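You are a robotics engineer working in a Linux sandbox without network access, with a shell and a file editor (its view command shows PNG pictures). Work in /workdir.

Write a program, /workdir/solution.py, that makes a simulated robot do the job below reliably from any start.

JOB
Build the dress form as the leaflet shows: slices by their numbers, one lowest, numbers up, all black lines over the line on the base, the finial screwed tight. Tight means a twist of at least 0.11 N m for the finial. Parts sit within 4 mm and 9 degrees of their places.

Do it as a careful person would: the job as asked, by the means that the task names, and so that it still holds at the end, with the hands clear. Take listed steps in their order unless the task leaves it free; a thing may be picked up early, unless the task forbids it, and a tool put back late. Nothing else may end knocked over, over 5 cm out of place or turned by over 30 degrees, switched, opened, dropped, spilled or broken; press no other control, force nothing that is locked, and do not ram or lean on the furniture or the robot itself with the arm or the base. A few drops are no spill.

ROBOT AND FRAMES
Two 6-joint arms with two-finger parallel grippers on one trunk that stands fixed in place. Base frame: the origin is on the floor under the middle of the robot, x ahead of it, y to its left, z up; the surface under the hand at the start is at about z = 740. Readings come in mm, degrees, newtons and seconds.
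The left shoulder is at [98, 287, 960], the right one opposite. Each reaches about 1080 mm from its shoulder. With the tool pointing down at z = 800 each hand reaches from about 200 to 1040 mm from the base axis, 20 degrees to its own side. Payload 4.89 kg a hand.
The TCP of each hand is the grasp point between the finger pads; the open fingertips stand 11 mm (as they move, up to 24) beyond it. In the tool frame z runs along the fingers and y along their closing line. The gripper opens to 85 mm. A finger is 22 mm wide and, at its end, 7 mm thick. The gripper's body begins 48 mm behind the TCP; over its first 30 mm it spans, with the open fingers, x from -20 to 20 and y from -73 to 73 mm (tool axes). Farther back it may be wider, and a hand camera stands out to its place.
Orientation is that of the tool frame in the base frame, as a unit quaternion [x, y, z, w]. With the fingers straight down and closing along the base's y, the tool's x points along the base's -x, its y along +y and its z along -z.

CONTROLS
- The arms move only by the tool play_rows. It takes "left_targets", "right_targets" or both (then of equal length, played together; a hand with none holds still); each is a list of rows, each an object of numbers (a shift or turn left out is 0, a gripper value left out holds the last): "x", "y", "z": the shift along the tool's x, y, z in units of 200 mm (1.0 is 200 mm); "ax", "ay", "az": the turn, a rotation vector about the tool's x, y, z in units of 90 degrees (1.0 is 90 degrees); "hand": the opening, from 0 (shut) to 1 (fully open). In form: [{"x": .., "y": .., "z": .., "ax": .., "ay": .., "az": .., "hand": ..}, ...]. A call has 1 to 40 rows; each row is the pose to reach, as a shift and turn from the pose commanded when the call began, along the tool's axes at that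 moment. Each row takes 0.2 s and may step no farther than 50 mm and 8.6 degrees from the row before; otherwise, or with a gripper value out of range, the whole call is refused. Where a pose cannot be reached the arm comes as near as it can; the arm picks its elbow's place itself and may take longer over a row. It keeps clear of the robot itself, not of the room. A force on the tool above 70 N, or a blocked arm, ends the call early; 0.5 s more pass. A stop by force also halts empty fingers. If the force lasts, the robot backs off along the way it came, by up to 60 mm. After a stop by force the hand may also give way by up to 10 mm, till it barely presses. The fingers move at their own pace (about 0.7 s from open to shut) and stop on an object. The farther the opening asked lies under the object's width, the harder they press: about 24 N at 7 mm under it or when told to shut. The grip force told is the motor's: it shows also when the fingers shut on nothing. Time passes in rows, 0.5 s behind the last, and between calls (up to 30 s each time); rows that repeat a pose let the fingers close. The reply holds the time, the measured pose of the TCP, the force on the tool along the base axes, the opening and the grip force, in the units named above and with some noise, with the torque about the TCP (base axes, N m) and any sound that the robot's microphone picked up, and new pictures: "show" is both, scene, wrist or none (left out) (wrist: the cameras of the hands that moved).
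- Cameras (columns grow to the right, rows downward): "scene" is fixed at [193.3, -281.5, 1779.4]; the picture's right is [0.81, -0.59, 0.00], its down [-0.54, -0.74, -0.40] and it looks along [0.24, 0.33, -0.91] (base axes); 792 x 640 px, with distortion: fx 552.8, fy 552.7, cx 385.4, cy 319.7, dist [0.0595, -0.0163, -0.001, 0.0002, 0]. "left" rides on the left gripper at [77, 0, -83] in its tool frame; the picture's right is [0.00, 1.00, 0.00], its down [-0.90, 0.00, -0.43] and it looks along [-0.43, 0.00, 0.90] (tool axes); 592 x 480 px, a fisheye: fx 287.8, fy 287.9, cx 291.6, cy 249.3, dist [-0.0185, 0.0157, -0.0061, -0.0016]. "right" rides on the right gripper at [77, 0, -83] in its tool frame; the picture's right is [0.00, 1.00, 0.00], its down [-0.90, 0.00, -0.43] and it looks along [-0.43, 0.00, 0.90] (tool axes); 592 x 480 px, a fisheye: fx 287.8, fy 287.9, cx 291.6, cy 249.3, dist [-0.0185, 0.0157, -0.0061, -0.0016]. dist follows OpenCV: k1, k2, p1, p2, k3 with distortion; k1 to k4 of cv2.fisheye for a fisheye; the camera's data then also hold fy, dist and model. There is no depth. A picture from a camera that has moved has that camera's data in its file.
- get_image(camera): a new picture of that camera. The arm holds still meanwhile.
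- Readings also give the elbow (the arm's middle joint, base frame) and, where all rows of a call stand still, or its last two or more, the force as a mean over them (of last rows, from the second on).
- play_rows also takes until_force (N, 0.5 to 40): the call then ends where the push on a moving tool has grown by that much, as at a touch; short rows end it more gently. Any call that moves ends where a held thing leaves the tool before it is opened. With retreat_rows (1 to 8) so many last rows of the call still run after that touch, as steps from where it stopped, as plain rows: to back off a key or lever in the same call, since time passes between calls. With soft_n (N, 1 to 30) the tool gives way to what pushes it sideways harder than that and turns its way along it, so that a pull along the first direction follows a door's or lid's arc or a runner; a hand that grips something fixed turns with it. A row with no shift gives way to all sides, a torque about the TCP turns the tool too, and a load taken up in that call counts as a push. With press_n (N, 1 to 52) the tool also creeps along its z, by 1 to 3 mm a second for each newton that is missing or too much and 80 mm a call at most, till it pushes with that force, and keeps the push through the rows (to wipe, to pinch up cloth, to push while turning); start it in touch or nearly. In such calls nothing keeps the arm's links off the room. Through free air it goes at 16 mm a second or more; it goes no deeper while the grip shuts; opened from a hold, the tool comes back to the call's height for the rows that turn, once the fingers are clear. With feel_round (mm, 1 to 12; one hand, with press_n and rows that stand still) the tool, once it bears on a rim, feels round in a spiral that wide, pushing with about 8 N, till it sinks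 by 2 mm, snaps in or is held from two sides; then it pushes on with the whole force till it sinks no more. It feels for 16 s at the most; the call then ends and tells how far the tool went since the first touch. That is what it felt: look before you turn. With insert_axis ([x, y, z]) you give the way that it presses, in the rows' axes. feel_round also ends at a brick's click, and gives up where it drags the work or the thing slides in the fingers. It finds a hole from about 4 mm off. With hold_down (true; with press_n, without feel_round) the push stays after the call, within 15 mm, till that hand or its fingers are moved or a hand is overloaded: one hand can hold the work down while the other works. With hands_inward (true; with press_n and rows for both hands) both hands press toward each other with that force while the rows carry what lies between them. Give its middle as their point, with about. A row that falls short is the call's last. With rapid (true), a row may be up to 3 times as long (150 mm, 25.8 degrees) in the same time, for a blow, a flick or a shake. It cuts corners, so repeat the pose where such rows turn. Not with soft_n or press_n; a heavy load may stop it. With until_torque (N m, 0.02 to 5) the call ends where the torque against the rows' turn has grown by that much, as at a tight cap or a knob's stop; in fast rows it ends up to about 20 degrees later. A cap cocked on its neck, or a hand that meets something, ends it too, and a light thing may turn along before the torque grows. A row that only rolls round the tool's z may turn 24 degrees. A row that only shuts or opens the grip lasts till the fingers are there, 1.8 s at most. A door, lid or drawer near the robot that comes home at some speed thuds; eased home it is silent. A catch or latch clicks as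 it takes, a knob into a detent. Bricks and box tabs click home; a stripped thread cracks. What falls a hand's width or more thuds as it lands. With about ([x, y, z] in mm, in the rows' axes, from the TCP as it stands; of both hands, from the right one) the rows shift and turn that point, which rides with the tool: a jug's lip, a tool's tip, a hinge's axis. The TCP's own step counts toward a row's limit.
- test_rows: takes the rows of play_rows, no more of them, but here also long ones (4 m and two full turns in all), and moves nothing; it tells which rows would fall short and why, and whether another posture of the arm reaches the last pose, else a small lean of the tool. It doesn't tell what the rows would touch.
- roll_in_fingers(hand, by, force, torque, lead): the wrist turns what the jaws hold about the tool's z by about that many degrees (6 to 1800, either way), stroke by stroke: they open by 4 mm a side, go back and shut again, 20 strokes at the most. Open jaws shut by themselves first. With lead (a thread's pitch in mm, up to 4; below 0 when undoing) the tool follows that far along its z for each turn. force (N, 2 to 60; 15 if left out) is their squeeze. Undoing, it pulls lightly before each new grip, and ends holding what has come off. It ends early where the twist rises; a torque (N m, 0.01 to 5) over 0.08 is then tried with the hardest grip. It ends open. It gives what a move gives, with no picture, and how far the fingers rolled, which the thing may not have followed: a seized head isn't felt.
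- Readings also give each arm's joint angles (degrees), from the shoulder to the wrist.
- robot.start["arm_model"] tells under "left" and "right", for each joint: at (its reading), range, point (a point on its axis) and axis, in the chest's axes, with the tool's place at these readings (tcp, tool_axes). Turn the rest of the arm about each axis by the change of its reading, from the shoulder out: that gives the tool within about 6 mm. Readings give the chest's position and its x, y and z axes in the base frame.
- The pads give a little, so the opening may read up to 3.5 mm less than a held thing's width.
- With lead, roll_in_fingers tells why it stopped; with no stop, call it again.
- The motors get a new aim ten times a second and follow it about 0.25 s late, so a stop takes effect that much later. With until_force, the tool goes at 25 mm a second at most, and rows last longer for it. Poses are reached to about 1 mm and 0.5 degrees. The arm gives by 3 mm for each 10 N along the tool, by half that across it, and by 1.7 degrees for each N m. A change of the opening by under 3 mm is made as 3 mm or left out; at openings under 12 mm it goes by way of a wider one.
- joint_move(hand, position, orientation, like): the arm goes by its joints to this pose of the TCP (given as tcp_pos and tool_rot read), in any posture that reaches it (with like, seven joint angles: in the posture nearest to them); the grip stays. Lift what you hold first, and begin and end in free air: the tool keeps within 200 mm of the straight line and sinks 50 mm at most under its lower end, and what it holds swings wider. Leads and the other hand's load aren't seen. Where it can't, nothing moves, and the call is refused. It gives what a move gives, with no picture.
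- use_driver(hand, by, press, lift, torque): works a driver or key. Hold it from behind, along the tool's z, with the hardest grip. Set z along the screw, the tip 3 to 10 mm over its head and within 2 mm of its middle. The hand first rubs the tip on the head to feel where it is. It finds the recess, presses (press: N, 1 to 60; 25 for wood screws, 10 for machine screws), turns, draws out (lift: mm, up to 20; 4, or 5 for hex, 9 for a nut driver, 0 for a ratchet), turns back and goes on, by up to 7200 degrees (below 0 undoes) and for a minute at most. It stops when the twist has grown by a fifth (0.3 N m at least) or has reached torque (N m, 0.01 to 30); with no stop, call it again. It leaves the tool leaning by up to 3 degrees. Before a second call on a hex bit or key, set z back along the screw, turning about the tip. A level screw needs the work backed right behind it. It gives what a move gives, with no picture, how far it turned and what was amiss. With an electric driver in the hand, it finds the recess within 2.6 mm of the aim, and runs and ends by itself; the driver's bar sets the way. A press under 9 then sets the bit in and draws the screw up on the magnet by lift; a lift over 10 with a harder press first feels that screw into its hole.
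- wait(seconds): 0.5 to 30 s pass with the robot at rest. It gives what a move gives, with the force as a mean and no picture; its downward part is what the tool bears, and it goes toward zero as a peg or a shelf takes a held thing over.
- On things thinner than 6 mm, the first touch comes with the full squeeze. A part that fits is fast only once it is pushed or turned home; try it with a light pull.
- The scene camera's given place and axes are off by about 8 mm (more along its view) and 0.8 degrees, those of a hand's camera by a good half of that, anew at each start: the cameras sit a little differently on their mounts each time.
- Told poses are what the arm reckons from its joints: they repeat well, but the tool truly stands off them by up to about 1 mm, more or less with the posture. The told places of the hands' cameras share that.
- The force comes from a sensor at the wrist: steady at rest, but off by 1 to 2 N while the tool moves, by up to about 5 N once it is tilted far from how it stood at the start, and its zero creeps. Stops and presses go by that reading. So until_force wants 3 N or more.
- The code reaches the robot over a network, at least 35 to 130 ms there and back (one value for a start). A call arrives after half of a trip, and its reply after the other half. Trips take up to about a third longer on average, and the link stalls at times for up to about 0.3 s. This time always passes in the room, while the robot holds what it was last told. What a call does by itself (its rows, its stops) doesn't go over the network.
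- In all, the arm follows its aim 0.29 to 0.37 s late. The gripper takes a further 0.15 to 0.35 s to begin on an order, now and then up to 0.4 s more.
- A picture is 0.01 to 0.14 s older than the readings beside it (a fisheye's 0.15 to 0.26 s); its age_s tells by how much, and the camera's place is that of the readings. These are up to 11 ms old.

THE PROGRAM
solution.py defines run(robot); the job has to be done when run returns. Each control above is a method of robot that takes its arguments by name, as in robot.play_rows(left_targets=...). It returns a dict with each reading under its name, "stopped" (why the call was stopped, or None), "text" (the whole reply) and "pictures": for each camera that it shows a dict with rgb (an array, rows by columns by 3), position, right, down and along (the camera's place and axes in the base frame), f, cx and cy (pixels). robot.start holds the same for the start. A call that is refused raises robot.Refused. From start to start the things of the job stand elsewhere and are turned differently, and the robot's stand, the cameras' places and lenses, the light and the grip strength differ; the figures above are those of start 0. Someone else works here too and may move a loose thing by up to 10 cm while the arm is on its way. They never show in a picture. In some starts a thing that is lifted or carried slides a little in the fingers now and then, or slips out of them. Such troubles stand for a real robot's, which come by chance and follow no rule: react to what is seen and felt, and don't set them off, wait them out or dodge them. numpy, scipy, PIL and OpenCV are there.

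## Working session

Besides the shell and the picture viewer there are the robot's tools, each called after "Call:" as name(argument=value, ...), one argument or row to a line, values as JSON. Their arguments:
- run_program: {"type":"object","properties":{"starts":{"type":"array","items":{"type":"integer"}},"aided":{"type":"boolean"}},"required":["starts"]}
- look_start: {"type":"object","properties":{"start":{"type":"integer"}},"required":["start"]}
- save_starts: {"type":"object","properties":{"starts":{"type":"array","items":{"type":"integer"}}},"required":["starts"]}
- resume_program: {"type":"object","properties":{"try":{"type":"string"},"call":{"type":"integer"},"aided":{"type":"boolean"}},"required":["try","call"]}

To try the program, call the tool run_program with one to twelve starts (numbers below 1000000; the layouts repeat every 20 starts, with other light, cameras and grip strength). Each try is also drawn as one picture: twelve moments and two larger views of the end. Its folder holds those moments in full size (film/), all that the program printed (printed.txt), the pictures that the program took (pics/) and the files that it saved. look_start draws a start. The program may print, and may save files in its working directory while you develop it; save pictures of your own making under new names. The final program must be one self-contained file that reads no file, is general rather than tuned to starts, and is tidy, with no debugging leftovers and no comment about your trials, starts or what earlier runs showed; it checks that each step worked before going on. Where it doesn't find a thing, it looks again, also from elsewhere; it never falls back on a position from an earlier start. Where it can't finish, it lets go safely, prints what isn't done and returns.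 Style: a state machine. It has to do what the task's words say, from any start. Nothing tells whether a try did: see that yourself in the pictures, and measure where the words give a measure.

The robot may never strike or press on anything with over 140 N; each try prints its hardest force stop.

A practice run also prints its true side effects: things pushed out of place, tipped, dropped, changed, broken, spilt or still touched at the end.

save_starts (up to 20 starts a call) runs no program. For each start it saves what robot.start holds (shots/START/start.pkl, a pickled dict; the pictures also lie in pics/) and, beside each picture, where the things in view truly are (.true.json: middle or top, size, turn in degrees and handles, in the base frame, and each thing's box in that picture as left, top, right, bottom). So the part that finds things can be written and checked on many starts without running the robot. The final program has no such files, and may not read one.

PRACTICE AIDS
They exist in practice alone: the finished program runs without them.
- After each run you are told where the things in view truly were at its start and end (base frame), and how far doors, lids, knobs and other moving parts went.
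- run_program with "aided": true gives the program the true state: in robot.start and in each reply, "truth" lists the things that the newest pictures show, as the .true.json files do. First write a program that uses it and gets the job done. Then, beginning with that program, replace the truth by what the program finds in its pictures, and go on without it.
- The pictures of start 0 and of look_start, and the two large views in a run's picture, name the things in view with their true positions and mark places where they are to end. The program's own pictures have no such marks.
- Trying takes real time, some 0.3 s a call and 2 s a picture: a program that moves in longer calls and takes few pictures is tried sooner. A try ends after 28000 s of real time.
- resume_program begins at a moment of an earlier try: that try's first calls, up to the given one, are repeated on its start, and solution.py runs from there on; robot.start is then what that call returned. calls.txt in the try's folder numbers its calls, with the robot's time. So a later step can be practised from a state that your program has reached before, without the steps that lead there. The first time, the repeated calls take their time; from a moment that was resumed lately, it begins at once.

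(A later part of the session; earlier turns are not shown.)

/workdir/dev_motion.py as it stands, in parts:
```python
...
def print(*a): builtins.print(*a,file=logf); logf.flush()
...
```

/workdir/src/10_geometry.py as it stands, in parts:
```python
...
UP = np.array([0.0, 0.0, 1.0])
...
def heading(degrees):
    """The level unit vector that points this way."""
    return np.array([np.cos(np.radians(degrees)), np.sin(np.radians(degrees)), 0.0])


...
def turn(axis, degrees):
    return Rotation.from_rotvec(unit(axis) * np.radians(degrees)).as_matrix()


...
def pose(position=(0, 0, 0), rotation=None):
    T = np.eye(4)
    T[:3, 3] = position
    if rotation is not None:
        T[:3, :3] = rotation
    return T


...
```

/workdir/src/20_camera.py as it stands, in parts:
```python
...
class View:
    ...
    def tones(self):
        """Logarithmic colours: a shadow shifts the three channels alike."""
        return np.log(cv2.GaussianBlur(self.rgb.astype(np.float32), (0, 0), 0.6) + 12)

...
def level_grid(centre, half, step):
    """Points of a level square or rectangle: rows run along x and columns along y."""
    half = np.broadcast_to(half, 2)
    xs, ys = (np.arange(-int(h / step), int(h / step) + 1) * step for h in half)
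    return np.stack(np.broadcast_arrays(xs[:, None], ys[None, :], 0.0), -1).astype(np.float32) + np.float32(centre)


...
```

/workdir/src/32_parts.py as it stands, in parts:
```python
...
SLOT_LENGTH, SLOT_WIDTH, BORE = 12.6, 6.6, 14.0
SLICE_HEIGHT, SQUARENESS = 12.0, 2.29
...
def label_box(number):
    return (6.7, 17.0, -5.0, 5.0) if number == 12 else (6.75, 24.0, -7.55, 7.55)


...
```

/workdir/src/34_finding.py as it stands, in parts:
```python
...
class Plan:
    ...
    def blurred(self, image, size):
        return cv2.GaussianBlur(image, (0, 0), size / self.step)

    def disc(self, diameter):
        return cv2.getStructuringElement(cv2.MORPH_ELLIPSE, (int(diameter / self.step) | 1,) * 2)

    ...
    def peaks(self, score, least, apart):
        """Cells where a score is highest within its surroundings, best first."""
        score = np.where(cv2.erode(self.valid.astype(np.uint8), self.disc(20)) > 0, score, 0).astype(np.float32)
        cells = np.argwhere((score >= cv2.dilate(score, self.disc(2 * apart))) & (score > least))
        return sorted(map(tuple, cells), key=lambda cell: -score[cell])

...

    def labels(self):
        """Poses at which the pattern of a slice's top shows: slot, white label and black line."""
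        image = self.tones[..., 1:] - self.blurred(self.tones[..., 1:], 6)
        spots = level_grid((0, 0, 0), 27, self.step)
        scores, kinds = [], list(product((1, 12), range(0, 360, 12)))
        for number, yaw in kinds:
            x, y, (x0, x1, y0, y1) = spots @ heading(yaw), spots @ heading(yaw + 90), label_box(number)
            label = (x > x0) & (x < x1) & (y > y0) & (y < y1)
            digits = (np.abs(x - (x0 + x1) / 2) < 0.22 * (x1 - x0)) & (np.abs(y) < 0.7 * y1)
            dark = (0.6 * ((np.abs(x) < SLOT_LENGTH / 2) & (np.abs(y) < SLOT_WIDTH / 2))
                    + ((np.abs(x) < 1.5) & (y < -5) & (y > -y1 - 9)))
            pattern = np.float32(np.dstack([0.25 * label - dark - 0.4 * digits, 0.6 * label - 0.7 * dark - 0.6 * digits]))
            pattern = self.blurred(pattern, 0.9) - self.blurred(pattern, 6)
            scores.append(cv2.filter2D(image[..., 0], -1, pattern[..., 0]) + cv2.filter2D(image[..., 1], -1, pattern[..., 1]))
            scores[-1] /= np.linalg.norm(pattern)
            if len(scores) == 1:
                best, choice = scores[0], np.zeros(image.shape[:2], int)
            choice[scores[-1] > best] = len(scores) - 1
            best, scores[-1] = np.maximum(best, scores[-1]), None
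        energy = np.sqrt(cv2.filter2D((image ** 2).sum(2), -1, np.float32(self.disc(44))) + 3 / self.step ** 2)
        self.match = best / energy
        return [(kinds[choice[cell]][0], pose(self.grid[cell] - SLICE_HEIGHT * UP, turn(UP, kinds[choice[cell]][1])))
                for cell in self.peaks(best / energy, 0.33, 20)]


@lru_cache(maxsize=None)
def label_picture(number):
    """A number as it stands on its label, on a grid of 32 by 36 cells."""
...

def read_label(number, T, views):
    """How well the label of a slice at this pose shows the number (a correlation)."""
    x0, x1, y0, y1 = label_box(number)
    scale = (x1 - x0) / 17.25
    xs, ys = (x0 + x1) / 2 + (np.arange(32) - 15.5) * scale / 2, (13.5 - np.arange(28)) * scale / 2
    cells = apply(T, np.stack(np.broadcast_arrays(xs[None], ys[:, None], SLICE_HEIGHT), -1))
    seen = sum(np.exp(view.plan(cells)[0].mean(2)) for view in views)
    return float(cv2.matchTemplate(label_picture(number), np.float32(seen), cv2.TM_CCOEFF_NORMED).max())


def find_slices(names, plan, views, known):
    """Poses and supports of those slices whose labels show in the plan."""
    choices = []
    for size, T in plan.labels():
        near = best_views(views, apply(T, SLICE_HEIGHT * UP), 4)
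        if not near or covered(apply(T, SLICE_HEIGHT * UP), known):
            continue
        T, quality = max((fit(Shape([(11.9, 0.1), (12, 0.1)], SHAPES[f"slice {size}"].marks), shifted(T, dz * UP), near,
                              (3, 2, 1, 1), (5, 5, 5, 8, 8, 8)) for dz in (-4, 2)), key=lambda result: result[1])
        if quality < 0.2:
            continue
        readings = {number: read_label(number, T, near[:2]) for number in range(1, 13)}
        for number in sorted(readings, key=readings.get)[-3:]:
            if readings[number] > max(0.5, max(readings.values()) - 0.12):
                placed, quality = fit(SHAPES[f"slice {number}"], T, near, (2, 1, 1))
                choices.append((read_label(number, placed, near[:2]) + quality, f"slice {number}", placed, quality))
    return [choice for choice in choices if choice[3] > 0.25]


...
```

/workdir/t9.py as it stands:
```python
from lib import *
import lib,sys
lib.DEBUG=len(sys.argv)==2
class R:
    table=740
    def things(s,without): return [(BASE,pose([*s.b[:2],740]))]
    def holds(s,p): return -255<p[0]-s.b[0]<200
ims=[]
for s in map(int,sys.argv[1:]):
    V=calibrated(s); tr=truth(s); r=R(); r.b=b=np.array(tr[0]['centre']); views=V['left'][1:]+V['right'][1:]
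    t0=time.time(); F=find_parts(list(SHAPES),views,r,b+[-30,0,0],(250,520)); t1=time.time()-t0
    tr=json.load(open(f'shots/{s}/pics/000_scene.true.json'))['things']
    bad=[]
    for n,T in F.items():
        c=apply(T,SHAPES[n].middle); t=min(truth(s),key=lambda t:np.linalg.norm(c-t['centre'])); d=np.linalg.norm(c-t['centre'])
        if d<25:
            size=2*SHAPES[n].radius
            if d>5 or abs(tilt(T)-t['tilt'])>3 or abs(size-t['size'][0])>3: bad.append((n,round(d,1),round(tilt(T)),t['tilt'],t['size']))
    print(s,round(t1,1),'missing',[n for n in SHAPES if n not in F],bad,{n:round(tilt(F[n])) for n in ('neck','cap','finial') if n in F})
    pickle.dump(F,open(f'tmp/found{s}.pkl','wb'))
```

View /workdir/tmp/a.png

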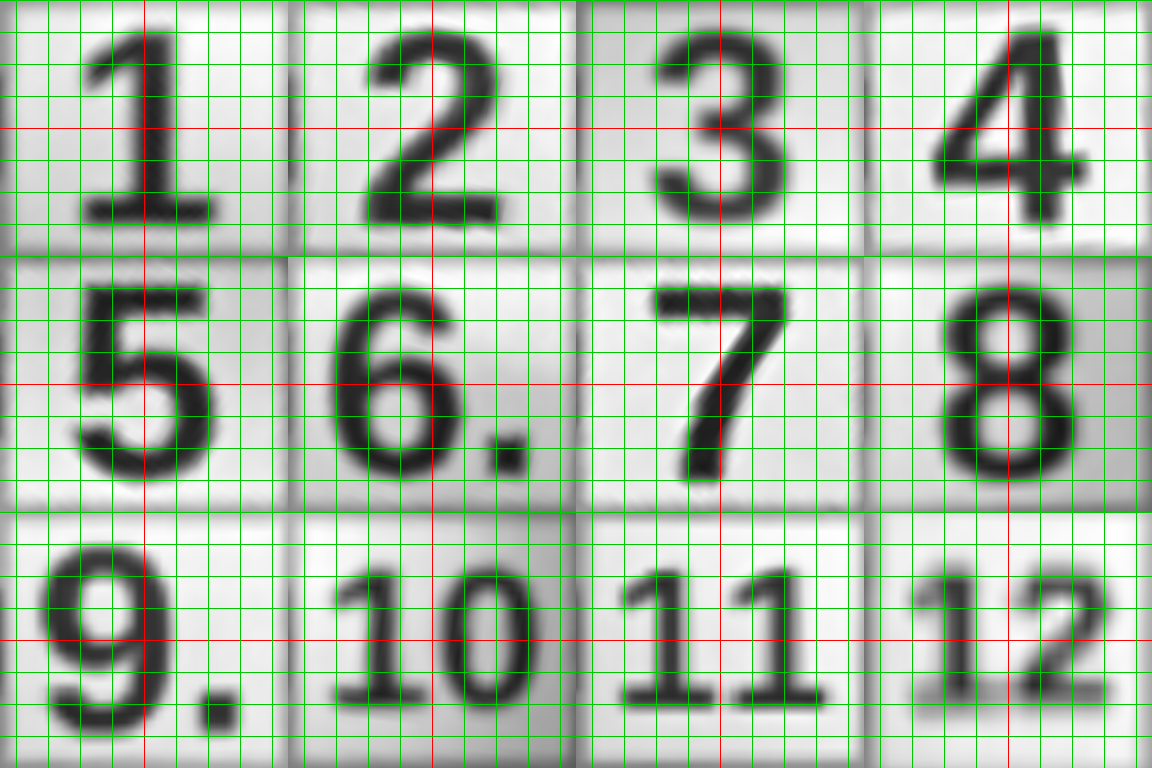

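```bash
cd /workdir && python3 - <<'E'
import re
s=open('src/34_finding.py').read()
a=s.index('@lru_cache(maxsize=None)\ndef label_picture'); b=s.index('def read_label')
s=s[:a]+'''STROKES = {  # the digits' pen strokes in tenths of a millimetre, as x y pairs
    "0": [(0, 52, -22, 40, -31, 0, -22, -40, 0, -52, 22, -40, 31, 0, 22, 40, 0, 52)],
    "1": [(-30, 31, 5, 53, 5, -51), (-30, -51, 36, -51)],
    "2": [(-29, 32, -20, 48, 0, 53, 20, 47, 29, 28, 20, 6, -15, -23, -31, -51, 33, -51)],
    "3": [(-29, 34, -18, 49, 2, 53, 22, 46, 28, 28, 18, 9, -5, 3, 20, -4, 31, -25, 22, -45, 0, -51, -21, -46, -31, -32)],
    "4": [(21, -52, 21, 53, 12, 53, -38, -20, -38, -26, 40, -26)],
    "5": [(28, 51, -25, 51, -29, 0, 0, 11, 23, 4, 33, -20, 24, -44, 0, -52, -21, -47, -31, -34)],
    "6": [(25, 39, 15, 50, 0, 52, -21, 40, -30, 0, -22, -39, 0, -50, 22, -42, 30, -20, 22, 1, 3, 8, -26, -7)],
    "7": [(-32, 51, 32, 51, 2, 0, -12, -52)],
    "8": [(0, 3, -22, 11, -28, 30, -19, 48, 0, 53, 19, 48, 28, 30, 22, 11, -23, -6, -31, -26, -22, -46, 0, -52, 22, -46,
           31, -26, 23, -6, 0, 3)],
    "9": [(-25, -39, -15, -50, 0, -52, 21, -40, 30, 0, 22, 39, 0, 50, -22, 42, -30, 20, -22, -1, -3, -8, 26, 7)],
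    ".": [(0, -43, 0, -47)],
}


@lru_cache(maxsize=None)
def label_picture(number):
    """A number as it stands on its label, in cells of half a millimetre."""
    text = f"{number}." if number in (6, 9) else str(number)
    size, places = (0.73, (-35, 35)) if number > 9 else (1.0, (-23, 47) if "." in text else (0,))
    ink = np.zeros((160, 180), np.uint8)
    for sign, place in zip(text, places):
        lines = [np.int32(np.reshape(stroke, (-1, 2)) * [size, -size] + [90 + place, 80]) for stroke in STROKES[sign]]
        cv2.polylines(ink, lines, False, 255, int(21 * size))
    return -cv2.GaussianBlur(cv2.resize(np.float32(ink), (36, 32), interpolation=cv2.INTER_AREA), (0, 0), 1.1)


'''+s[b:]
a=s.index('    def labels(self):'); b=s.index('STROKES = ')
s=s[:a]+'''    def labels(self):
        """Poses at which the pattern of a slice's top shows: slot, white label and black line."""
        image = self.tones[..., 1:].mean(2)
        image -= self.blurred(image, 6)
        spots = level_grid((0, 0, 0), 27, self.step)
        kinds = list(product((1, 12), range(0, 360, 15)))
        best, choice = np.zeros_like(image), np.zeros(image.shape, int)
        for index, (number, yaw) in enumerate(kinds):
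            x, y, (x0, x1, y0, y1) = spots @ heading(yaw), spots @ heading(yaw + 90), label_box(number)
            label = (x > x0) & (x < x1) & (y > y0) & (y < y1)
            digits = (np.abs(x - (x0 + x1) / 2) < 0.22 * (x1 - x0)) & (np.abs(y) < 0.7 * y1)
            slot = (np.abs(x) < SLOT_LENGTH / 2) & (np.abs(y) < SLOT_WIDTH / 2)
            line = (np.abs(x) < 1.5) & (y < -5) & (y > -y1 - 9)
            pattern = np.float32(0.5 * label - 0.6 * digits - 0.6 * slot - line)
            pattern = self.blurred(pattern, 0.9) - self.blurred(pattern, 6)
            score = cv2.filter2D(image, -1, pattern / np.linalg.norm(pattern))
            choice[score > best] = index
            best = np.maximum(best, score)
        best /= np.sqrt(cv2.filter2D(image ** 2, -1, np.float32(self.disc(44))) + 1.5 / self.step ** 2)
        if DEBUG: print('labels', [round(float(best[c]), 2) for c in self.peaks(best, 0.25, 20)])
        return [(kinds[choice[cell]][0], pose(self.grid[cell] - SLICE_HEIGHT * UP, turn(UP, kinds[choice[cell]][1])))
                for cell in self.peaks(best, 0.3, 20)[:24]]


'''+s[b:]
s=s.replace('''        for number in sorted(readings, key=readings.get)[-3:]:''','''        if DEBUG: print(T[:3,3], round(quality,2), [(n, round(readings[n], 2)) for n in sorted(readings, key=readings.get)[-2:]])
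        for number in sorted(readings, key=readings.get)[-3:]:''')
open('src/34_finding.py','w').write(s)
E
python3 t9.py 10 | head -22;  python3 t9.py 0 1 2 3 4 7 8 11 14 15 16
```

```text
labels [0.85, 0.81, 0.79, 0.78, 0.77, 0.76, 0.75, 0.73, 0.73, 0.72, 0.71, 0.7, 0.67, 0.65, 0.63, 0.61, 0.61, 0.59, 0.57, 0.56, 0.56, 0.55, 0.54, 0.53, 0.53, 0.52, 0.52, 0.51, 0.51, 0.51, 0.51, 0.5, 0.5, 0.5, 0.49, 0.49, 0.49, 0.49, 0.49, 0.48, 0.48, 0.48, 0.48, 0.48, 0.47, 0.47, 0.47, 0.46, 0.46, 0.46, 0.46, 0.46, 0.46, 0.45, 0.45, 0.45, 0.45, 0.45, 0.44, 0.44, 0.44, 0.44, 0.44, 0.43, 0.43, 0.43, 0.43, 0.43, 0.43, 0.43, 0.42, 0.42, 0.42, 0.42, 0.42, 0.42, 0.42, 0.42, 0.42, 0.41, 0.41, 0.41, 0.41, 0.41, 0.41, 0.41, 0.41, 0.41, 0.41, 0.41, 0.41, 0.41, 0.41, 0.41, 0.41, 0.4, 0.4, 0.4, 0.4, 0.4, 0.4, 0.4, 0.4, 0.4, 0.4, 0.4, 0.4, 0.4, 0.39, 0.39, 0.39, 0.39, 0.39, 0.39, 0.39, 0.39, 0.39, 0.38, 0.38, 0.38, 0.38, 0.38, 0.38, 0.38, 0.38, 0.38, 0.38, 0.38, 0.38, 0.38, 0.37, 0.37, 0.37, 0.37, 0.37, 0.37, 0.37, 0.37, 0.37, 0.37, 0.37, 0.36, 0.36, 0.36, 0.36, 0.36, 0.36, 0.36, 0.36, 0.36, 0.36, 0.36, 0.35, 0.35, 0.35, 0.35, 0.35, 0.35, 0.34, 0.34, 0.34, 0.34, 0.34, 0.33, 0.33, 0.33, 0.33, 0.33, 0.33, 0.33, 0.33, 0.33, 0.33, 0.32, 0.32, 0.32, 0.32, 0.32, 0.32, 0.32, 0.32, 0.32, 0.32, 0.32, 0.32, 0.31, 0.31, 0.31, 0.31, 0.31, 0.31, 0.3, 0.3, 0.3, 0.3, 0.29, 0.29, 0.29, 0.29, 0.28, 0.27, 0.27, 0.27, 0.26, 0.26, 0.26, 0.25]
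[514.53 285.77 748.35] 0.68 [(8, 0.71), (4, 0.96)]
[387.24 180.88 747.95] 0.66 [(3, 0.8), (2, 0.96)]
[362.15 289.71 747.79] 0.63 [(2, 0.74), (7, 0.95)]
[466.01 176.4  748.13] 0.69 [(6, 0.86), (9, 0.97)]
[ 444.54 -324.41  748.4 ] 0.68 [(5, 0.88), (8, 0.97)]
[ 450.01 -511.81  747.45] 0.54 [(3, 0.73), (1, 0.92)]
[569.82  20.24 746.17] 0.47 [(8, 0.85), (5, 0.92)]
[ 378.64 -238.95  747.62] 0.6 [(8, 0.83), (3, 0.95)]
[635.49 266.69 748.44] 0.66 [(10, 0.7), (11, 0.93)]
[ 346.4  -353.59  748.22] 0.67 [(11, 0.74), (10, 0.94)]
[362.3   94.27 747.77] 0.61 [(11, 0.09), (12, 0.79)]
[ 339.08 -475.36  747.27] 0.54 [(9, 0.82), (6, 0.93)]
[484.02 285.71 748.27] 0.34 [(5, 0.63), (8, 0.68)]
[ 469.59 -238.62  742.12] 0.21 [(12, 0.03), (6, 0.03)]
[353.74 260.31 747.67] 0.31 [(1, 0.68), (2, 0.71)]
[ 448.24 -354.61  748.09] 0.32 [(3, 0.85), (8, 0.95)]
plate [ 471.62 -243.85  757.  ] 0.5 174
ball [ 621.38 -295.73  757.  ] 0.55 1
column [ 621.38 -295.73  757.  ] 0.49 2
finial [ 621.38 -295.73  757.  ] 0.32 17
ball [687.95  25.51 757.  ] 0.29 74
0 13.2 missing [] [('plate', np.float64(1.3), 176, 0, [70.0, 44.0, 9.0])] {'neck': 100, 'cap': 2, 'finial': 16}
1 13.9 missing ['neck'] [('slice 1', np.float64(3.1), 3, 0, [76.0, 50.0, 12.0])] {'cap': 3, 'finial': 2}
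2 17.7 missing ['neck'] [] {'cap': 3, 'finial': 20}
3 15.9 missing ['plate'] [] {'neck': 3, 'cap': 4, 'finial': 75}
4 20.2 missing ['slice 11', 'neck'] [] {'cap': 1, 'finial': 8}
7 14.2 missing ['neck'] [('plate', np.float64(0.9), 168, 15, [70.0, 44.0, 9.0]), ('slice 6', np.float64(1.2), 165, 15, [54.0, 36.0, 12.0])] {'cap': 179, 'finial': 2}
8 12.3 missing [] [('plate', np.float64(2.1), 7, 0, [70.0, 44.0, 9.0])] {'neck': 1, 'cap': 1, 'finial': 74}
11 11.9 missing [] [('column', np.float64(1.6), 90, 94, [28.0, 28.0, 35.0]), ('plate', np.float64(3.8), 11, 0, [70.0, 44.0, 9.0]), ('dish', np.float64(1.7), 175, 0, [57.0, 57.0, 12.0])] {'neck': 2, 'cap': 7, 'finial': 1}
14 15.6 missing [] [('slice 5', np.float64(0.8), 3, 0, [59.0, 40.0, 12.0]), ('plate', np.float64(2.4), 179, 0, [70.0, 44.0, 9.0])] {'neck': 1, 'cap': 179, 'finial': 74}
15 13.6 missing [] [('slice 5', np.float64(2.1), 4, 0, [59.0, 40.0, 12.0]), ('plate', np.float64(2.5), 179, 0, [70.0, 44.0, 9.0])] {'neck': 1, 'cap': 179, 'finial': 2}
16 12.9 missing [] [('slice 1', np.float64(3.1), 6, 10, [76.0, 50.0, 12.0])] {'neck': 1, 'cap': 1, 'finial': 74}
```

```bash
cd /workdir; ls; wc -l src/*; cat src/10_geometry.py src/20_camera.py
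```

```text
cal_cache.py
dev.py
dev_motion.py
exp.py
head_dev.py
lib.py
m1.py
m2.py
m3.py
m4.py
meas.py
mk.sh
mont.py
pics
runs
shots
solution.py
src
start0
t1.py
t10.py
t2.py
t3.py
t4.py
t5.py
t6.py
t7.py
t8.py
t9.py
t_fing.py
t_fing2.py
tmp
z.py
   78 src/10_geometry.py
  144 src/20_camera.py
  132 src/30_shapes.py
   50 src/32_parts.py
  227 src/34_finding.py
   69 src/40_kinematics.py
   33 src/42_gripper.py
  733 total
# ----------------------------------------------------------------------------- geometry

UP = np.array([0.0, 0.0, 1.0])


def unit(v):
    v = np.asarray(v, float)
    return v / np.maximum(np.linalg.norm(v, axis=-1, keepdims=True), 1e-12)


def heading(degrees):
    """The level unit vector that points this way."""
    return np.array([np.cos(np.radians(degrees)), np.sin(np.radians(degrees)), 0.0])


def azimuth(v):
    return float(np.degrees(np.arctan2(v[1], v[0])))


def angle_between(a, b):
    return float(np.degrees(np.arccos(np.clip(unit(a) @ unit(b), -1, 1))))


def wrapped(degrees, period=360.0):
    return (degrees + period / 2) % period - period / 2


def turn(axis, degrees):
    return Rotation.from_rotvec(unit(axis) * np.radians(degrees)).as_matrix()


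def swing(a, b):
    """The shortest rotation that takes direction a to direction b."""
    axis = np.cross(a, b)
    if np.linalg.norm(axis) < 1e-9:
        axis = np.cross(a, [0.6, 0.8, 0.0])
    return turn(axis, angle_between(a, b))


def pose(position=(0, 0, 0), rotation=None):
    T = np.eye(4)
    T[:3, 3] = position
    if rotation is not None:
        T[:3, :3] = rotation
    return T


def inverse(T):
    return pose(-T[:3, :3].T @ T[:3, 3], T[:3, :3].T)


def apply(T, points):
    return np.asarray(points, float) @ T[:3, :3].T + T[:3, 3]


def shifted(T, shift):
    return pose(T[:3, 3] + shift, T[:3, :3])


def nudge(v):
    """A small motion: three shifts (mm) and a rotation vector (degrees)."""
    return pose(v[:3], Rotation.from_rotvec(v[3:], degrees=True).as_matrix())


def gap(A, B):
    """Distance (mm) and angle (degrees) between two poses."""
    cosine = (np.trace(A[:3, :3].T @ B[:3, :3]) - 1) / 2
    return float(np.linalg.norm(A[:3, 3] - B[:3, 3])), float(np.degrees(np.arccos(np.clip(cosine, -1, 1))))


def tool_axes(toward, lean):
    """Fingers leaning from straight down toward an azimuth, jaws level, the camera on the upper side."""
    ahead, a = heading(toward), np.radians(lean)
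    z = ahead * np.sin(a) - UP * np.cos(a)
    x = ahead * np.cos(a) + UP * np.sin(a)
    return np.column_stack([x, np.cross(z, x), z])


# ----------------------------------------------------------------------------- cameras

class View:
    """One picture with the place of its camera."""

    def __init__(self, picture):
        self.rgb = np.ascontiguousarray(picture["rgb"], np.uint8)
        self.told = pose(picture["position"], Rotation.from_matrix(
            np.column_stack([picture["right"], picture["down"], picture["along"]])).as_matrix())
        self.T = self.told
        self.focal = np.array([picture["f"], picture.get("fy", picture["f"])])
        self.centre = np.array([picture["cx"], picture["cy"]])
        self.dist = np.array(picture.get("dist", np.zeros(5)), float)
        self.fisheye = picture.get("model") == "fisheye"
        self.hidden = np.zeros(self.rgb.shape[:2], np.uint8)

    @property
    def eye(self):
        return self.T[:3, 3]

    @cached_property
    def tones(self):
        """Logarithmic colours: a shadow shifts the three channels alike."""
        return np.log(cv2.GaussianBlur(self.rgb.astype(np.float32), (0, 0), 0.6) + 12)

    def project(self, points):
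        local = (points - self.eye) @ self.T[:3, :3]
        x, y, z = local[..., 0], local[..., 1], local[..., 2]
        d = self.dist
        if self.fisheye:
            r = np.hypot(x, y) + 1e-9
            a = np.minimum(np.arctan2(r, z), 1.4)
            a2 = a * a
            scale = a * (1 + a2 * (d[0] + a2 * (d[1] + a2 * (d[2] + a2 * d[3])))) / r
            u, v = x * scale, y * scale
        else:
            x, y = x / np.maximum(z, 1e-3), y / np.maximum(z, 1e-3)
            r2 = np.minimum(x * x + y * y, 2.0)
            scale = 1 + r2 * (d[0] + r2 * (d[1] + r2 * d[4]))
            u = x * scale + 2 * d[2] * x * y + d[3] * (r2 + 2 * x * x)
            v = y * scale + d[2] * (r2 + 2 * y * y) + 2 * d[3] * x * y
        return np.stack([u, v], -1) * self.focal + self.centre

    def rays(self, pixels):
        """Directions of sight in the camera's own axes."""
        K = np.array([[self.focal[0], 0, self.centre[0]], [0, self.focal[1], self.centre[1]], [0, 0, 1]])
        undo = cv2.fisheye.undistortPoints if self.fisheye else cv2.undistortPoints
        flat = undo(np.asarray(pixels, float).reshape(-1, 1, 2), K, self.dist).reshape(-1, 2)
        return unit(np.column_stack([flat, np.ones(len(flat))]))

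    def sees(self, pixels):
        """Which pixels lie in the picture and are not covered by the hand."""
        height, width = self.hidden.shape
        u, v = pixels[..., 0], pixels[..., 1]
        inside = (u > 2) & (v > 2) & (u < width - 3) & (v < height - 3)
        if self.fisheye:
            inside &= np.hypot(u - self.centre[0], v - self.centre[1]) < 1.03 * self.focal[0]
        rows, columns = np.clip(v, 0, height - 1).astype(int), np.clip(u, 0, width - 1).astype(int)
        return inside & (self.hidden[rows, columns] == 0)

    def sample(self, pixels, image=None):
        image = self.tones if image is None else image
        count = int(np.prod(pixels.shape[:-1]))
        grid = np.zeros((-(-count // 1024) * 1024, 2), np.float32)
        grid[:count] = pixels.reshape(-1, 2)
        values = cv2.remap(image, grid.reshape(-1, 1024, 2), None, cv2.INTER_LINEAR, borderMode=cv2.BORDER_REPLICATE)
        return values.reshape(len(grid), -1)[:count].reshape(pixels.shape[:-1] + image.shape[2:])

    def plan(self, points, image=None):
        """The picture's values at these points of the room, and where they are valid."""
        pixels = self.project(points)
        return self.sample(pixels, image), self.sees(pixels)

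    def hide(self, corners):
        """Mark what lies behind a convex piece of the hand."""
        outline = cv2.convexHull(self.project(corners).astype(np.int32))
        cv2.fillConvexPoly(self.hidden, outline, 1)


def level_grid(centre, half, step):
    """Points of a level square or rectangle: rows run along x and columns along y."""
    half = np.broadcast_to(half, 2)
    xs, ys = (np.arange(-int(h / step), int(h / step) + 1) * step for h in half)
    return np.stack(np.broadcast_arrays(xs[:, None], ys[None, :], 0.0), -1).astype(np.float32) + np.float32(centre)


def shared_spots(views, grid):
    """Pixel pairs that show the same spot of the table in two views."""
    sift = cv2.SIFT_create(1500, contrastThreshold=0.015)
    plans, features = [], []
    for view in views:
        rgb, valid = view.plan(grid, view.rgb)
        valid &= unit(view.eye - grid)[..., 2] > 0.6
        plans.append(cv2.cvtColor(rgb, cv2.COLOR_RGB2GRAY))
        keys, descriptors = sift.detectAndCompute(plans[-1], cv2.erode(valid.astype(np.uint8), np.ones((15, 15))))
        features.append((np.float32([key.pt for key in keys]), descriptors))
    along_columns, along_rows = grid[0, 1] - grid[0, 0], grid[1, 0] - grid[0, 0]
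    pairs = []
    for i, j in combinations(range(len(views)), 2):
        (spots_i, marks_i), (spots_j, marks_j) = features[i], features[j]
        if len(spots_i) < 10 or len(spots_j) < 10:
            continue
        near = (np.linalg.norm(spots_i[:, None] - spots_j[None], axis=2) < 30).astype(np.uint8)
        found = [m[0] for m in cv2.BFMatcher().knnMatch(marks_i, marks_j, k=2, mask=near)
                 if m and m[0].distance < 220 and (len(m) == 1 or m[0].distance < 0.7 * m[1].distance)]
        if len(found) < 8:
            continue
        spots = spots_i[[m.queryIdx for m in found]], spots_j[[m.trainIdx for m in found]]
        pixels = [views[k].project(grid[0, 0] + s[:, :1] * along_columns + s[:, 1:] * along_rows)
                  for k, s in zip((i, j), spots)]
        pairs.append((i, j, views[i].rays(pixels[0]), views[j].rays(pixels[1])))
    return pairs


def find_mount(views, grid):
    """How a hand's camera sits off its told place: the shift that makes rays to shared spots meet.

    Returns that correction and how many pairs of rays meet under it.
    """
    pairs = shared_spots(views, grid)
    if not pairs:
        return np.eye(4), 0

    def misses(v):
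        cameras = [view.told @ nudge(v[:6]) @ nudge(own) for view, own in zip(views, v[6:].reshape(-1, 6))]
        angles = []
        for i, j, rays_i, rays_j in pairs:
            a, b = rays_i @ cameras[i][:3, :3].T, rays_j @ cameras[j][:3, :3].T
            line = unit(cameras[j][:3, 3] - cameras[i][:3, 3])
            size = np.sqrt(2 - (a @ line) ** 2 - (b @ line) ** 2)
            angles.append(np.cross(a, b) @ line / size * views[i].focal[0])
        return np.concatenate(angles)

    spread = np.concatenate([[5, 5, 5, 0.6, 0.6, 0.6], np.tile([0.15, 0.15, 0.15, 0.02, 0.02, 0.02], len(views))])
    v = np.zeros(len(spread))
    for scale in (3.0, 1.5, 0.7, 0.4, 0.4):
        residual = misses(v)
        slopes = np.column_stack([(misses(v + step) - residual) / 0.01 for step in 0.01 * np.eye(len(v))])
        weight = 1 / (1 + (residual / scale) ** 2) ** 2 / (2 * scale) ** 2
        v -= np.linalg.solve(slopes.T @ (weight[:, None] * slopes) + np.diag(spread ** -2.0),
                             slopes.T @ (weight * residual) + v / spread ** 2)
    return nudge(v[:6]), int((np.abs(misses(v)) < 0.7).sum())
```

```bash
cd /workdir; cat src/30_shapes.py src/32_parts.py
```

```text
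# ----------------------------------------------------------------------------- shapes and their fit to pictures

def circle_mark(radius, z, facing=1):
    """Edge points (place, tangent, inside's brightness, facing) of a circle on a flat face."""
    count = max(16, int(2 * radius))
    a = np.arange(count) * 2 * np.pi / count
    step = 2 * np.pi * radius / count
    return [(radius * c, radius * s, z, -s * step, c * step, 0, 0, facing) for c, s in zip(np.cos(a), np.sin(a))]


def box_mark(x0, x1, y0, y1, z, shade, sides=(0, 1, 2, 3), facing=1):
    """Edge points of a rectangle on a flat face; shade tells whether it is lighter (1) or darker (-1)."""
    corners = np.array([[x0, y0, z], [x1, y0, z], [x1, y1, z], [x0, y1, z], [x0, y0, z]])
    points = []
    for side in sides:
        start, run = corners[side], corners[side + 1] - corners[side]
        count = max(2, int(np.linalg.norm(run) / 2))
        points += [(*(start + run * (k + 1) / (count + 1)), *(run / count), shade, facing) for k in range(count)]
    return points


class Shape:
    """A thing in its own frame: the origin is the lower end of its hole and z runs up the hole.

    Its wall is lofted through rings (height, half length, half width, shift along y, squareness).
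    """

    def __init__(self, rings, marks=()):
        self.rings = np.array([ring if len(ring) == 5 else (*ring, ring[1], 0, 2) for ring in rings], float)
        self.marks = np.array(marks, float).reshape(-1, 8)
        self.height = self.rings[-1, 0]
        self.radius = self.rings[:, 1].max()
        z, a, b, shift, power = self.rings.T[:, :, None]
        angles = np.arange(48) * np.pi / 24
        scale = (np.abs(np.cos(angles)) ** power + np.abs(np.sin(angles)) ** power) ** (-1 / power)
        self.wall = np.stack([a * np.cos(angles) * scale, shift + b * np.sin(angles) * scale, z + 0 * scale], -1)
        self.around = (np.roll(self.wall, -1, 1) - np.roll(self.wall, 1, 1)) / 2
        self.rise = np.diff(self.wall, axis=0)
        lid = np.broadcast_to(UP, (1, 48, 3))
        self.normals = np.concatenate([-lid, unit(np.cross(self.around[1:] + self.around[:-1], self.rise)), lid])
        self.sharp = (self.normals[1:] * self.normals[:-1]).sum(-1) < 0.6
        self.middle = np.array([0, 0, self.height / 2])

    def contains(self, points, margin=0.0):
        z = points[..., 2]
        a, b, shift, power = (np.interp(z, self.rings[:, 0], column) for column in self.rings.T[1:])
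        size = (np.abs(points[..., 0] / np.maximum(a + margin, 0.1)) ** power
                + np.abs((points[..., 1] - shift) / np.maximum(b + margin, 0.1)) ** power)
        return (size < 1) & (z > self.rings[0, 0] - margin) & (z < self.height + margin)

    def edges(self, eye):
        """Outline, creases and marks seen from the eye: places, tangents as long as their share, and shades."""
        facing = (self.normals * (eye - np.concatenate([self.wall[:1], self.wall]))).sum(-1)
        below, above = facing[:-1] > 0, facing[1:] > 0
        shown = (below != above) | (below & above & self.sharp)
        points, tangents = [self.wall[shown]], [self.around[shown]]
        here, beside = facing[1:-1], np.roll(facing[1:-1], -1, 1)
        for band, k in zip(*np.nonzero((here > 0) != (beside > 0))):
            share = here[band, k] / (here[band, k] - beside[band, k])
            foot, head = self.wall[band:band + 2, k] * (1 - share) + self.wall[band:band + 2, (k + 1) % 48] * share
            count = int(np.clip(np.linalg.norm(head - foot) / 2, 1, 40))
            points.append(foot + (head - foot) * (np.arange(count)[:, None] + 0.5) / count)
            tangents.append(np.tile((head - foot) / count, (count, 1)))
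        points, tangents = np.concatenate(points), np.concatenate(tangents)
        sight = points[:, None] + unit(eye - points)[:, None] * np.arange(1.5, 45, 2.5)[:, None]
        clear = ~self.contains(sight, -0.3).any(1)
        marks = self.marks[(unit(eye - self.marks[:, :3])[:, 2] * self.marks[:, 7]) > 0.25]
        return (np.concatenate([points[clear], marks[:, :3]]), np.concatenate([tangents[clear], marks[:, 3:6]]),
                np.concatenate([np.zeros(clear.sum()), marks[:, 6]]))


def trace(shape, T, view, reach):
    """Search across each edge of the shape, up to reach mm, for the picture's edge.

    Each row holds: place, direction of search, offset found (mm), its clarity (0 to 1), pixel size, length in pixels.
    """
    points, tangents, shades = shape.edges(apply(inverse(T), view.eye))
    points, tangents = apply(T, points), tangents @ T[:3, :3].T
    pixel = np.linalg.norm(points - view.eye, axis=1) / view.focal[0]
    across = np.cross(tangents, unit(points - view.eye))
    length = np.linalg.norm(across, axis=1) / pixel
    span = max(2, int(round(reach / pixel.mean()))) if len(points) else 2
    steps = np.arange(-span - 2, span + 3)
    pixels = view.project(points[:, None] + (unit(across) * pixel[:, None])[:, None] * steps[:, None])
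    seen = view.sees(pixels[:, span:span + 5:2]).all(1)
    if seen.sum() < 4:
        return np.zeros((0, 10))
    points, across, shades, pixel, length, pixels = (a[seen] for a in (points, across, shades, pixel, length, pixels))
    tones = view.sample(pixels)
    rgb = np.exp(tones)
    slope = np.linalg.norm(rgb[:, 2:] - rgb[:, :-2], axis=2)
    change = tones[:, 3:-1] - tones[:, 1:-3]
    light = change.mean(2)
    contrast = np.hypot(light, 2.5 * change.std(2))
    before, peak, after = slope[:, :-2], slope[:, 1:-1], slope[:, 2:]
    clarity = contrast / (contrast + 0.12) * (contrast > 0.03)
    clarity *= (peak >= before) & (peak > after) & (shades[:, None] * light >= 0) & view.sees(pixels[:, 2:-2])
    best = (clarity * np.exp(-0.7 * (steps[2:-2] / span) ** 2)).argmax(1)
    before, peak, after, clarity = (a[np.arange(len(best)), best] for a in (before, peak, after, clarity))
    offset = best - span + np.clip((after - before) / (2 * (2 * peak - before - after) + 1e-6), -0.5, 0.5)
    return np.column_stack([points, unit(across), offset * pixel, clarity, pixel, length])


def support(rows):
    """How much of the searched outline lies on clear edges (0 to 1)."""
    offset, clarity, pixel, length = rows[:, 6:].T
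    return float((clarity * np.exp(-(offset / (0.25 + 0.7 * pixel)) ** 2)) @ length / (length.sum() + 20))


def fit(shape, T, views, reaches=(5, 3, 1.5, 1, 1), spread=(20, 20, 20, 20, 20, 20), pivot=None):
    """Move a shape's pose until its edges lie on those of the pictures; returns the pose and its support.

    Spread says how far the pose is expected to move: along and about the base axes, in mm and degrees.
    """
    pivot = shape.middle if pivot is None else pivot
    stiffness, moved = np.array(spread, float) ** -2.0, np.zeros(6)
    for reach in reaches:
        rows = np.concatenate([trace(shape, T, view, reach) for view in views] + [np.zeros((0, 10))])
        centre = apply(T, pivot)
        offset, clarity, pixel, length = rows[:, 6:].T
        slopes = np.column_stack([rows[:, 3:6], np.cross(rows[:, :3] - centre, rows[:, 3:6]) * np.pi / 180])
        v = np.zeros(6)
        for tolerance in (reach, reach / 2, reach / 4, reach / 4):
            weight = clarity ** 2 * np.minimum(length, 8) / (4 * pixel) ** 2
            weight = weight / (1 + ((offset - slopes @ v) / (tolerance + 0.5 * pixel)) ** 2) ** 2
            v = np.linalg.solve(slopes.T @ (weight[:, None] * slopes) + np.diag(stiffness),
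                                slopes.T @ (weight * offset) - stiffness * moved)
        moved += v
        T = pose(centre) @ nudge(v) @ pose(-centre) @ T
    return T, support(np.concatenate([trace(shape, T, view, 1) for view in views] + [np.zeros((0, 10))]))


# ----------------------------------------------------------------------------- the kit (mm)

SLOT_LENGTH, SLOT_WIDTH, BORE = 12.6, 6.6, 14.0
SLICE_HEIGHT, SQUARENESS = 12.0, 2.29
BODY_SECTIONS = [  # half length, half width and shift of the body between one slice and the next
    (35.3, 22.6, 1.2), (37.5, 24.9, 2.1), (36.5, 24.3, 2.0), (34.0, 22.35, 1.05), (29.5, 19.55, 0.0),
    (25.8, 17.5, -0.7), (26.7, 17.8, -0.6), (29.3, 19.9, -0.85), (31.75, 23.9, -3.4), (33.5, 24.9, -3.6),
    (35.0, 21.8, -1.0), (38.7, 17.75, 0.5), (18.7, 14.0, 0.5)]
ROD_SHOULDER, ROD_TOP = 257.0, 269.8


def label_box(number):
    return (6.7, 17.0, -5.0, 5.0) if number == 12 else (6.75, 24.0, -7.55, 7.55)


def slot_marks(height, shade, sides=(0, 1, 2, 3)):
    box = (-SLOT_LENGTH / 2, SLOT_LENGTH / 2, -SLOT_WIDTH / 2, SLOT_WIDTH / 2)
    return box_mark(*box, height, shade, sides) + box_mark(*box, 0, 0, facing=-1)


def bore_marks(height):
    return circle_mark(BORE / 2, height) + circle_mark(BORE / 2, 0, -1)


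def slice_shape(number):
    lower, upper = BODY_SECTIONS[number - 1:number + 1]
    marks = (slot_marks(SLICE_HEIGHT, -1, (0, 2, 3)) + box_mark(*label_box(number), SLICE_HEIGHT, 1)
             + box_mark(-1.33, 1.33, upper[2] - upper[1], -5.1, SLICE_HEIGHT, -1, (1, 2, 3)))
    return Shape([(0, *lower, SQUARENESS), (SLICE_HEIGHT, *upper, SQUARENESS)], marks)


SHAPES = {
    "ball": Shape([(0, 12.9), (3, 12.5), (7, 15.1), (10.5, 16.4), (14, 17.2), (17.5, 16.7), (21, 15.5), (25.2, 13.1),
                   (28, 12.5)], bore_marks(28)),
    "dish": Shape([(0, 14), (3.9, 27.9), (12, 28.4)],
                  circle_mark(26.4, 12) + circle_mark(BORE / 2, 3) + circle_mark(BORE / 2, 0, -1)),
    "column": Shape([(0, 13.9), (2.7, 13.9), (4.7, 12.8), (17.5, 11.6), (29.2, 10.7), (31.2, 12.5), (35, 12.5)],
                    bore_marks(35)),
    "plate": Shape([(0, 33.2, 20.3, 0, 2.33), (1.6, 34.5, 21.5, 0, 2.33), (9, 34.6, 21.6, 0, 2.33)], slot_marks(9, 0)),
    **{f"slice {number}": slice_shape(number) for number in range(1, 13)},
    "neck": Shape([(0, 12.3), (14, 12.3)], bore_marks(14)),
    "cap": Shape([(0, 13.7), (6.9, 13.9), (8.9, 7.2)], bore_marks(8.9)),
    "finial": Shape([(0, 8.7), (8.5, 8.4)] + [(18.5 + 13 * np.sin(a), 13 * np.cos(a))
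                                              for a in np.radians(np.arange(-37.5, 85, 15))]),
}
BASE = Shape([(0, 57.6), (8.7, 57.6), (12.1, 53.4), (16, 30), (18, 8)])
ROD_END = Shape([(225, 6, 2.9, 0, 30), (ROD_SHOULDER, 6, 2.9, 0, 30), (261.8, 3, 2.8, 0, 30), (261.9, 2.95),
                 (ROD_TOP - 0.7, 2.95), (ROD_TOP, 2.5)])
```

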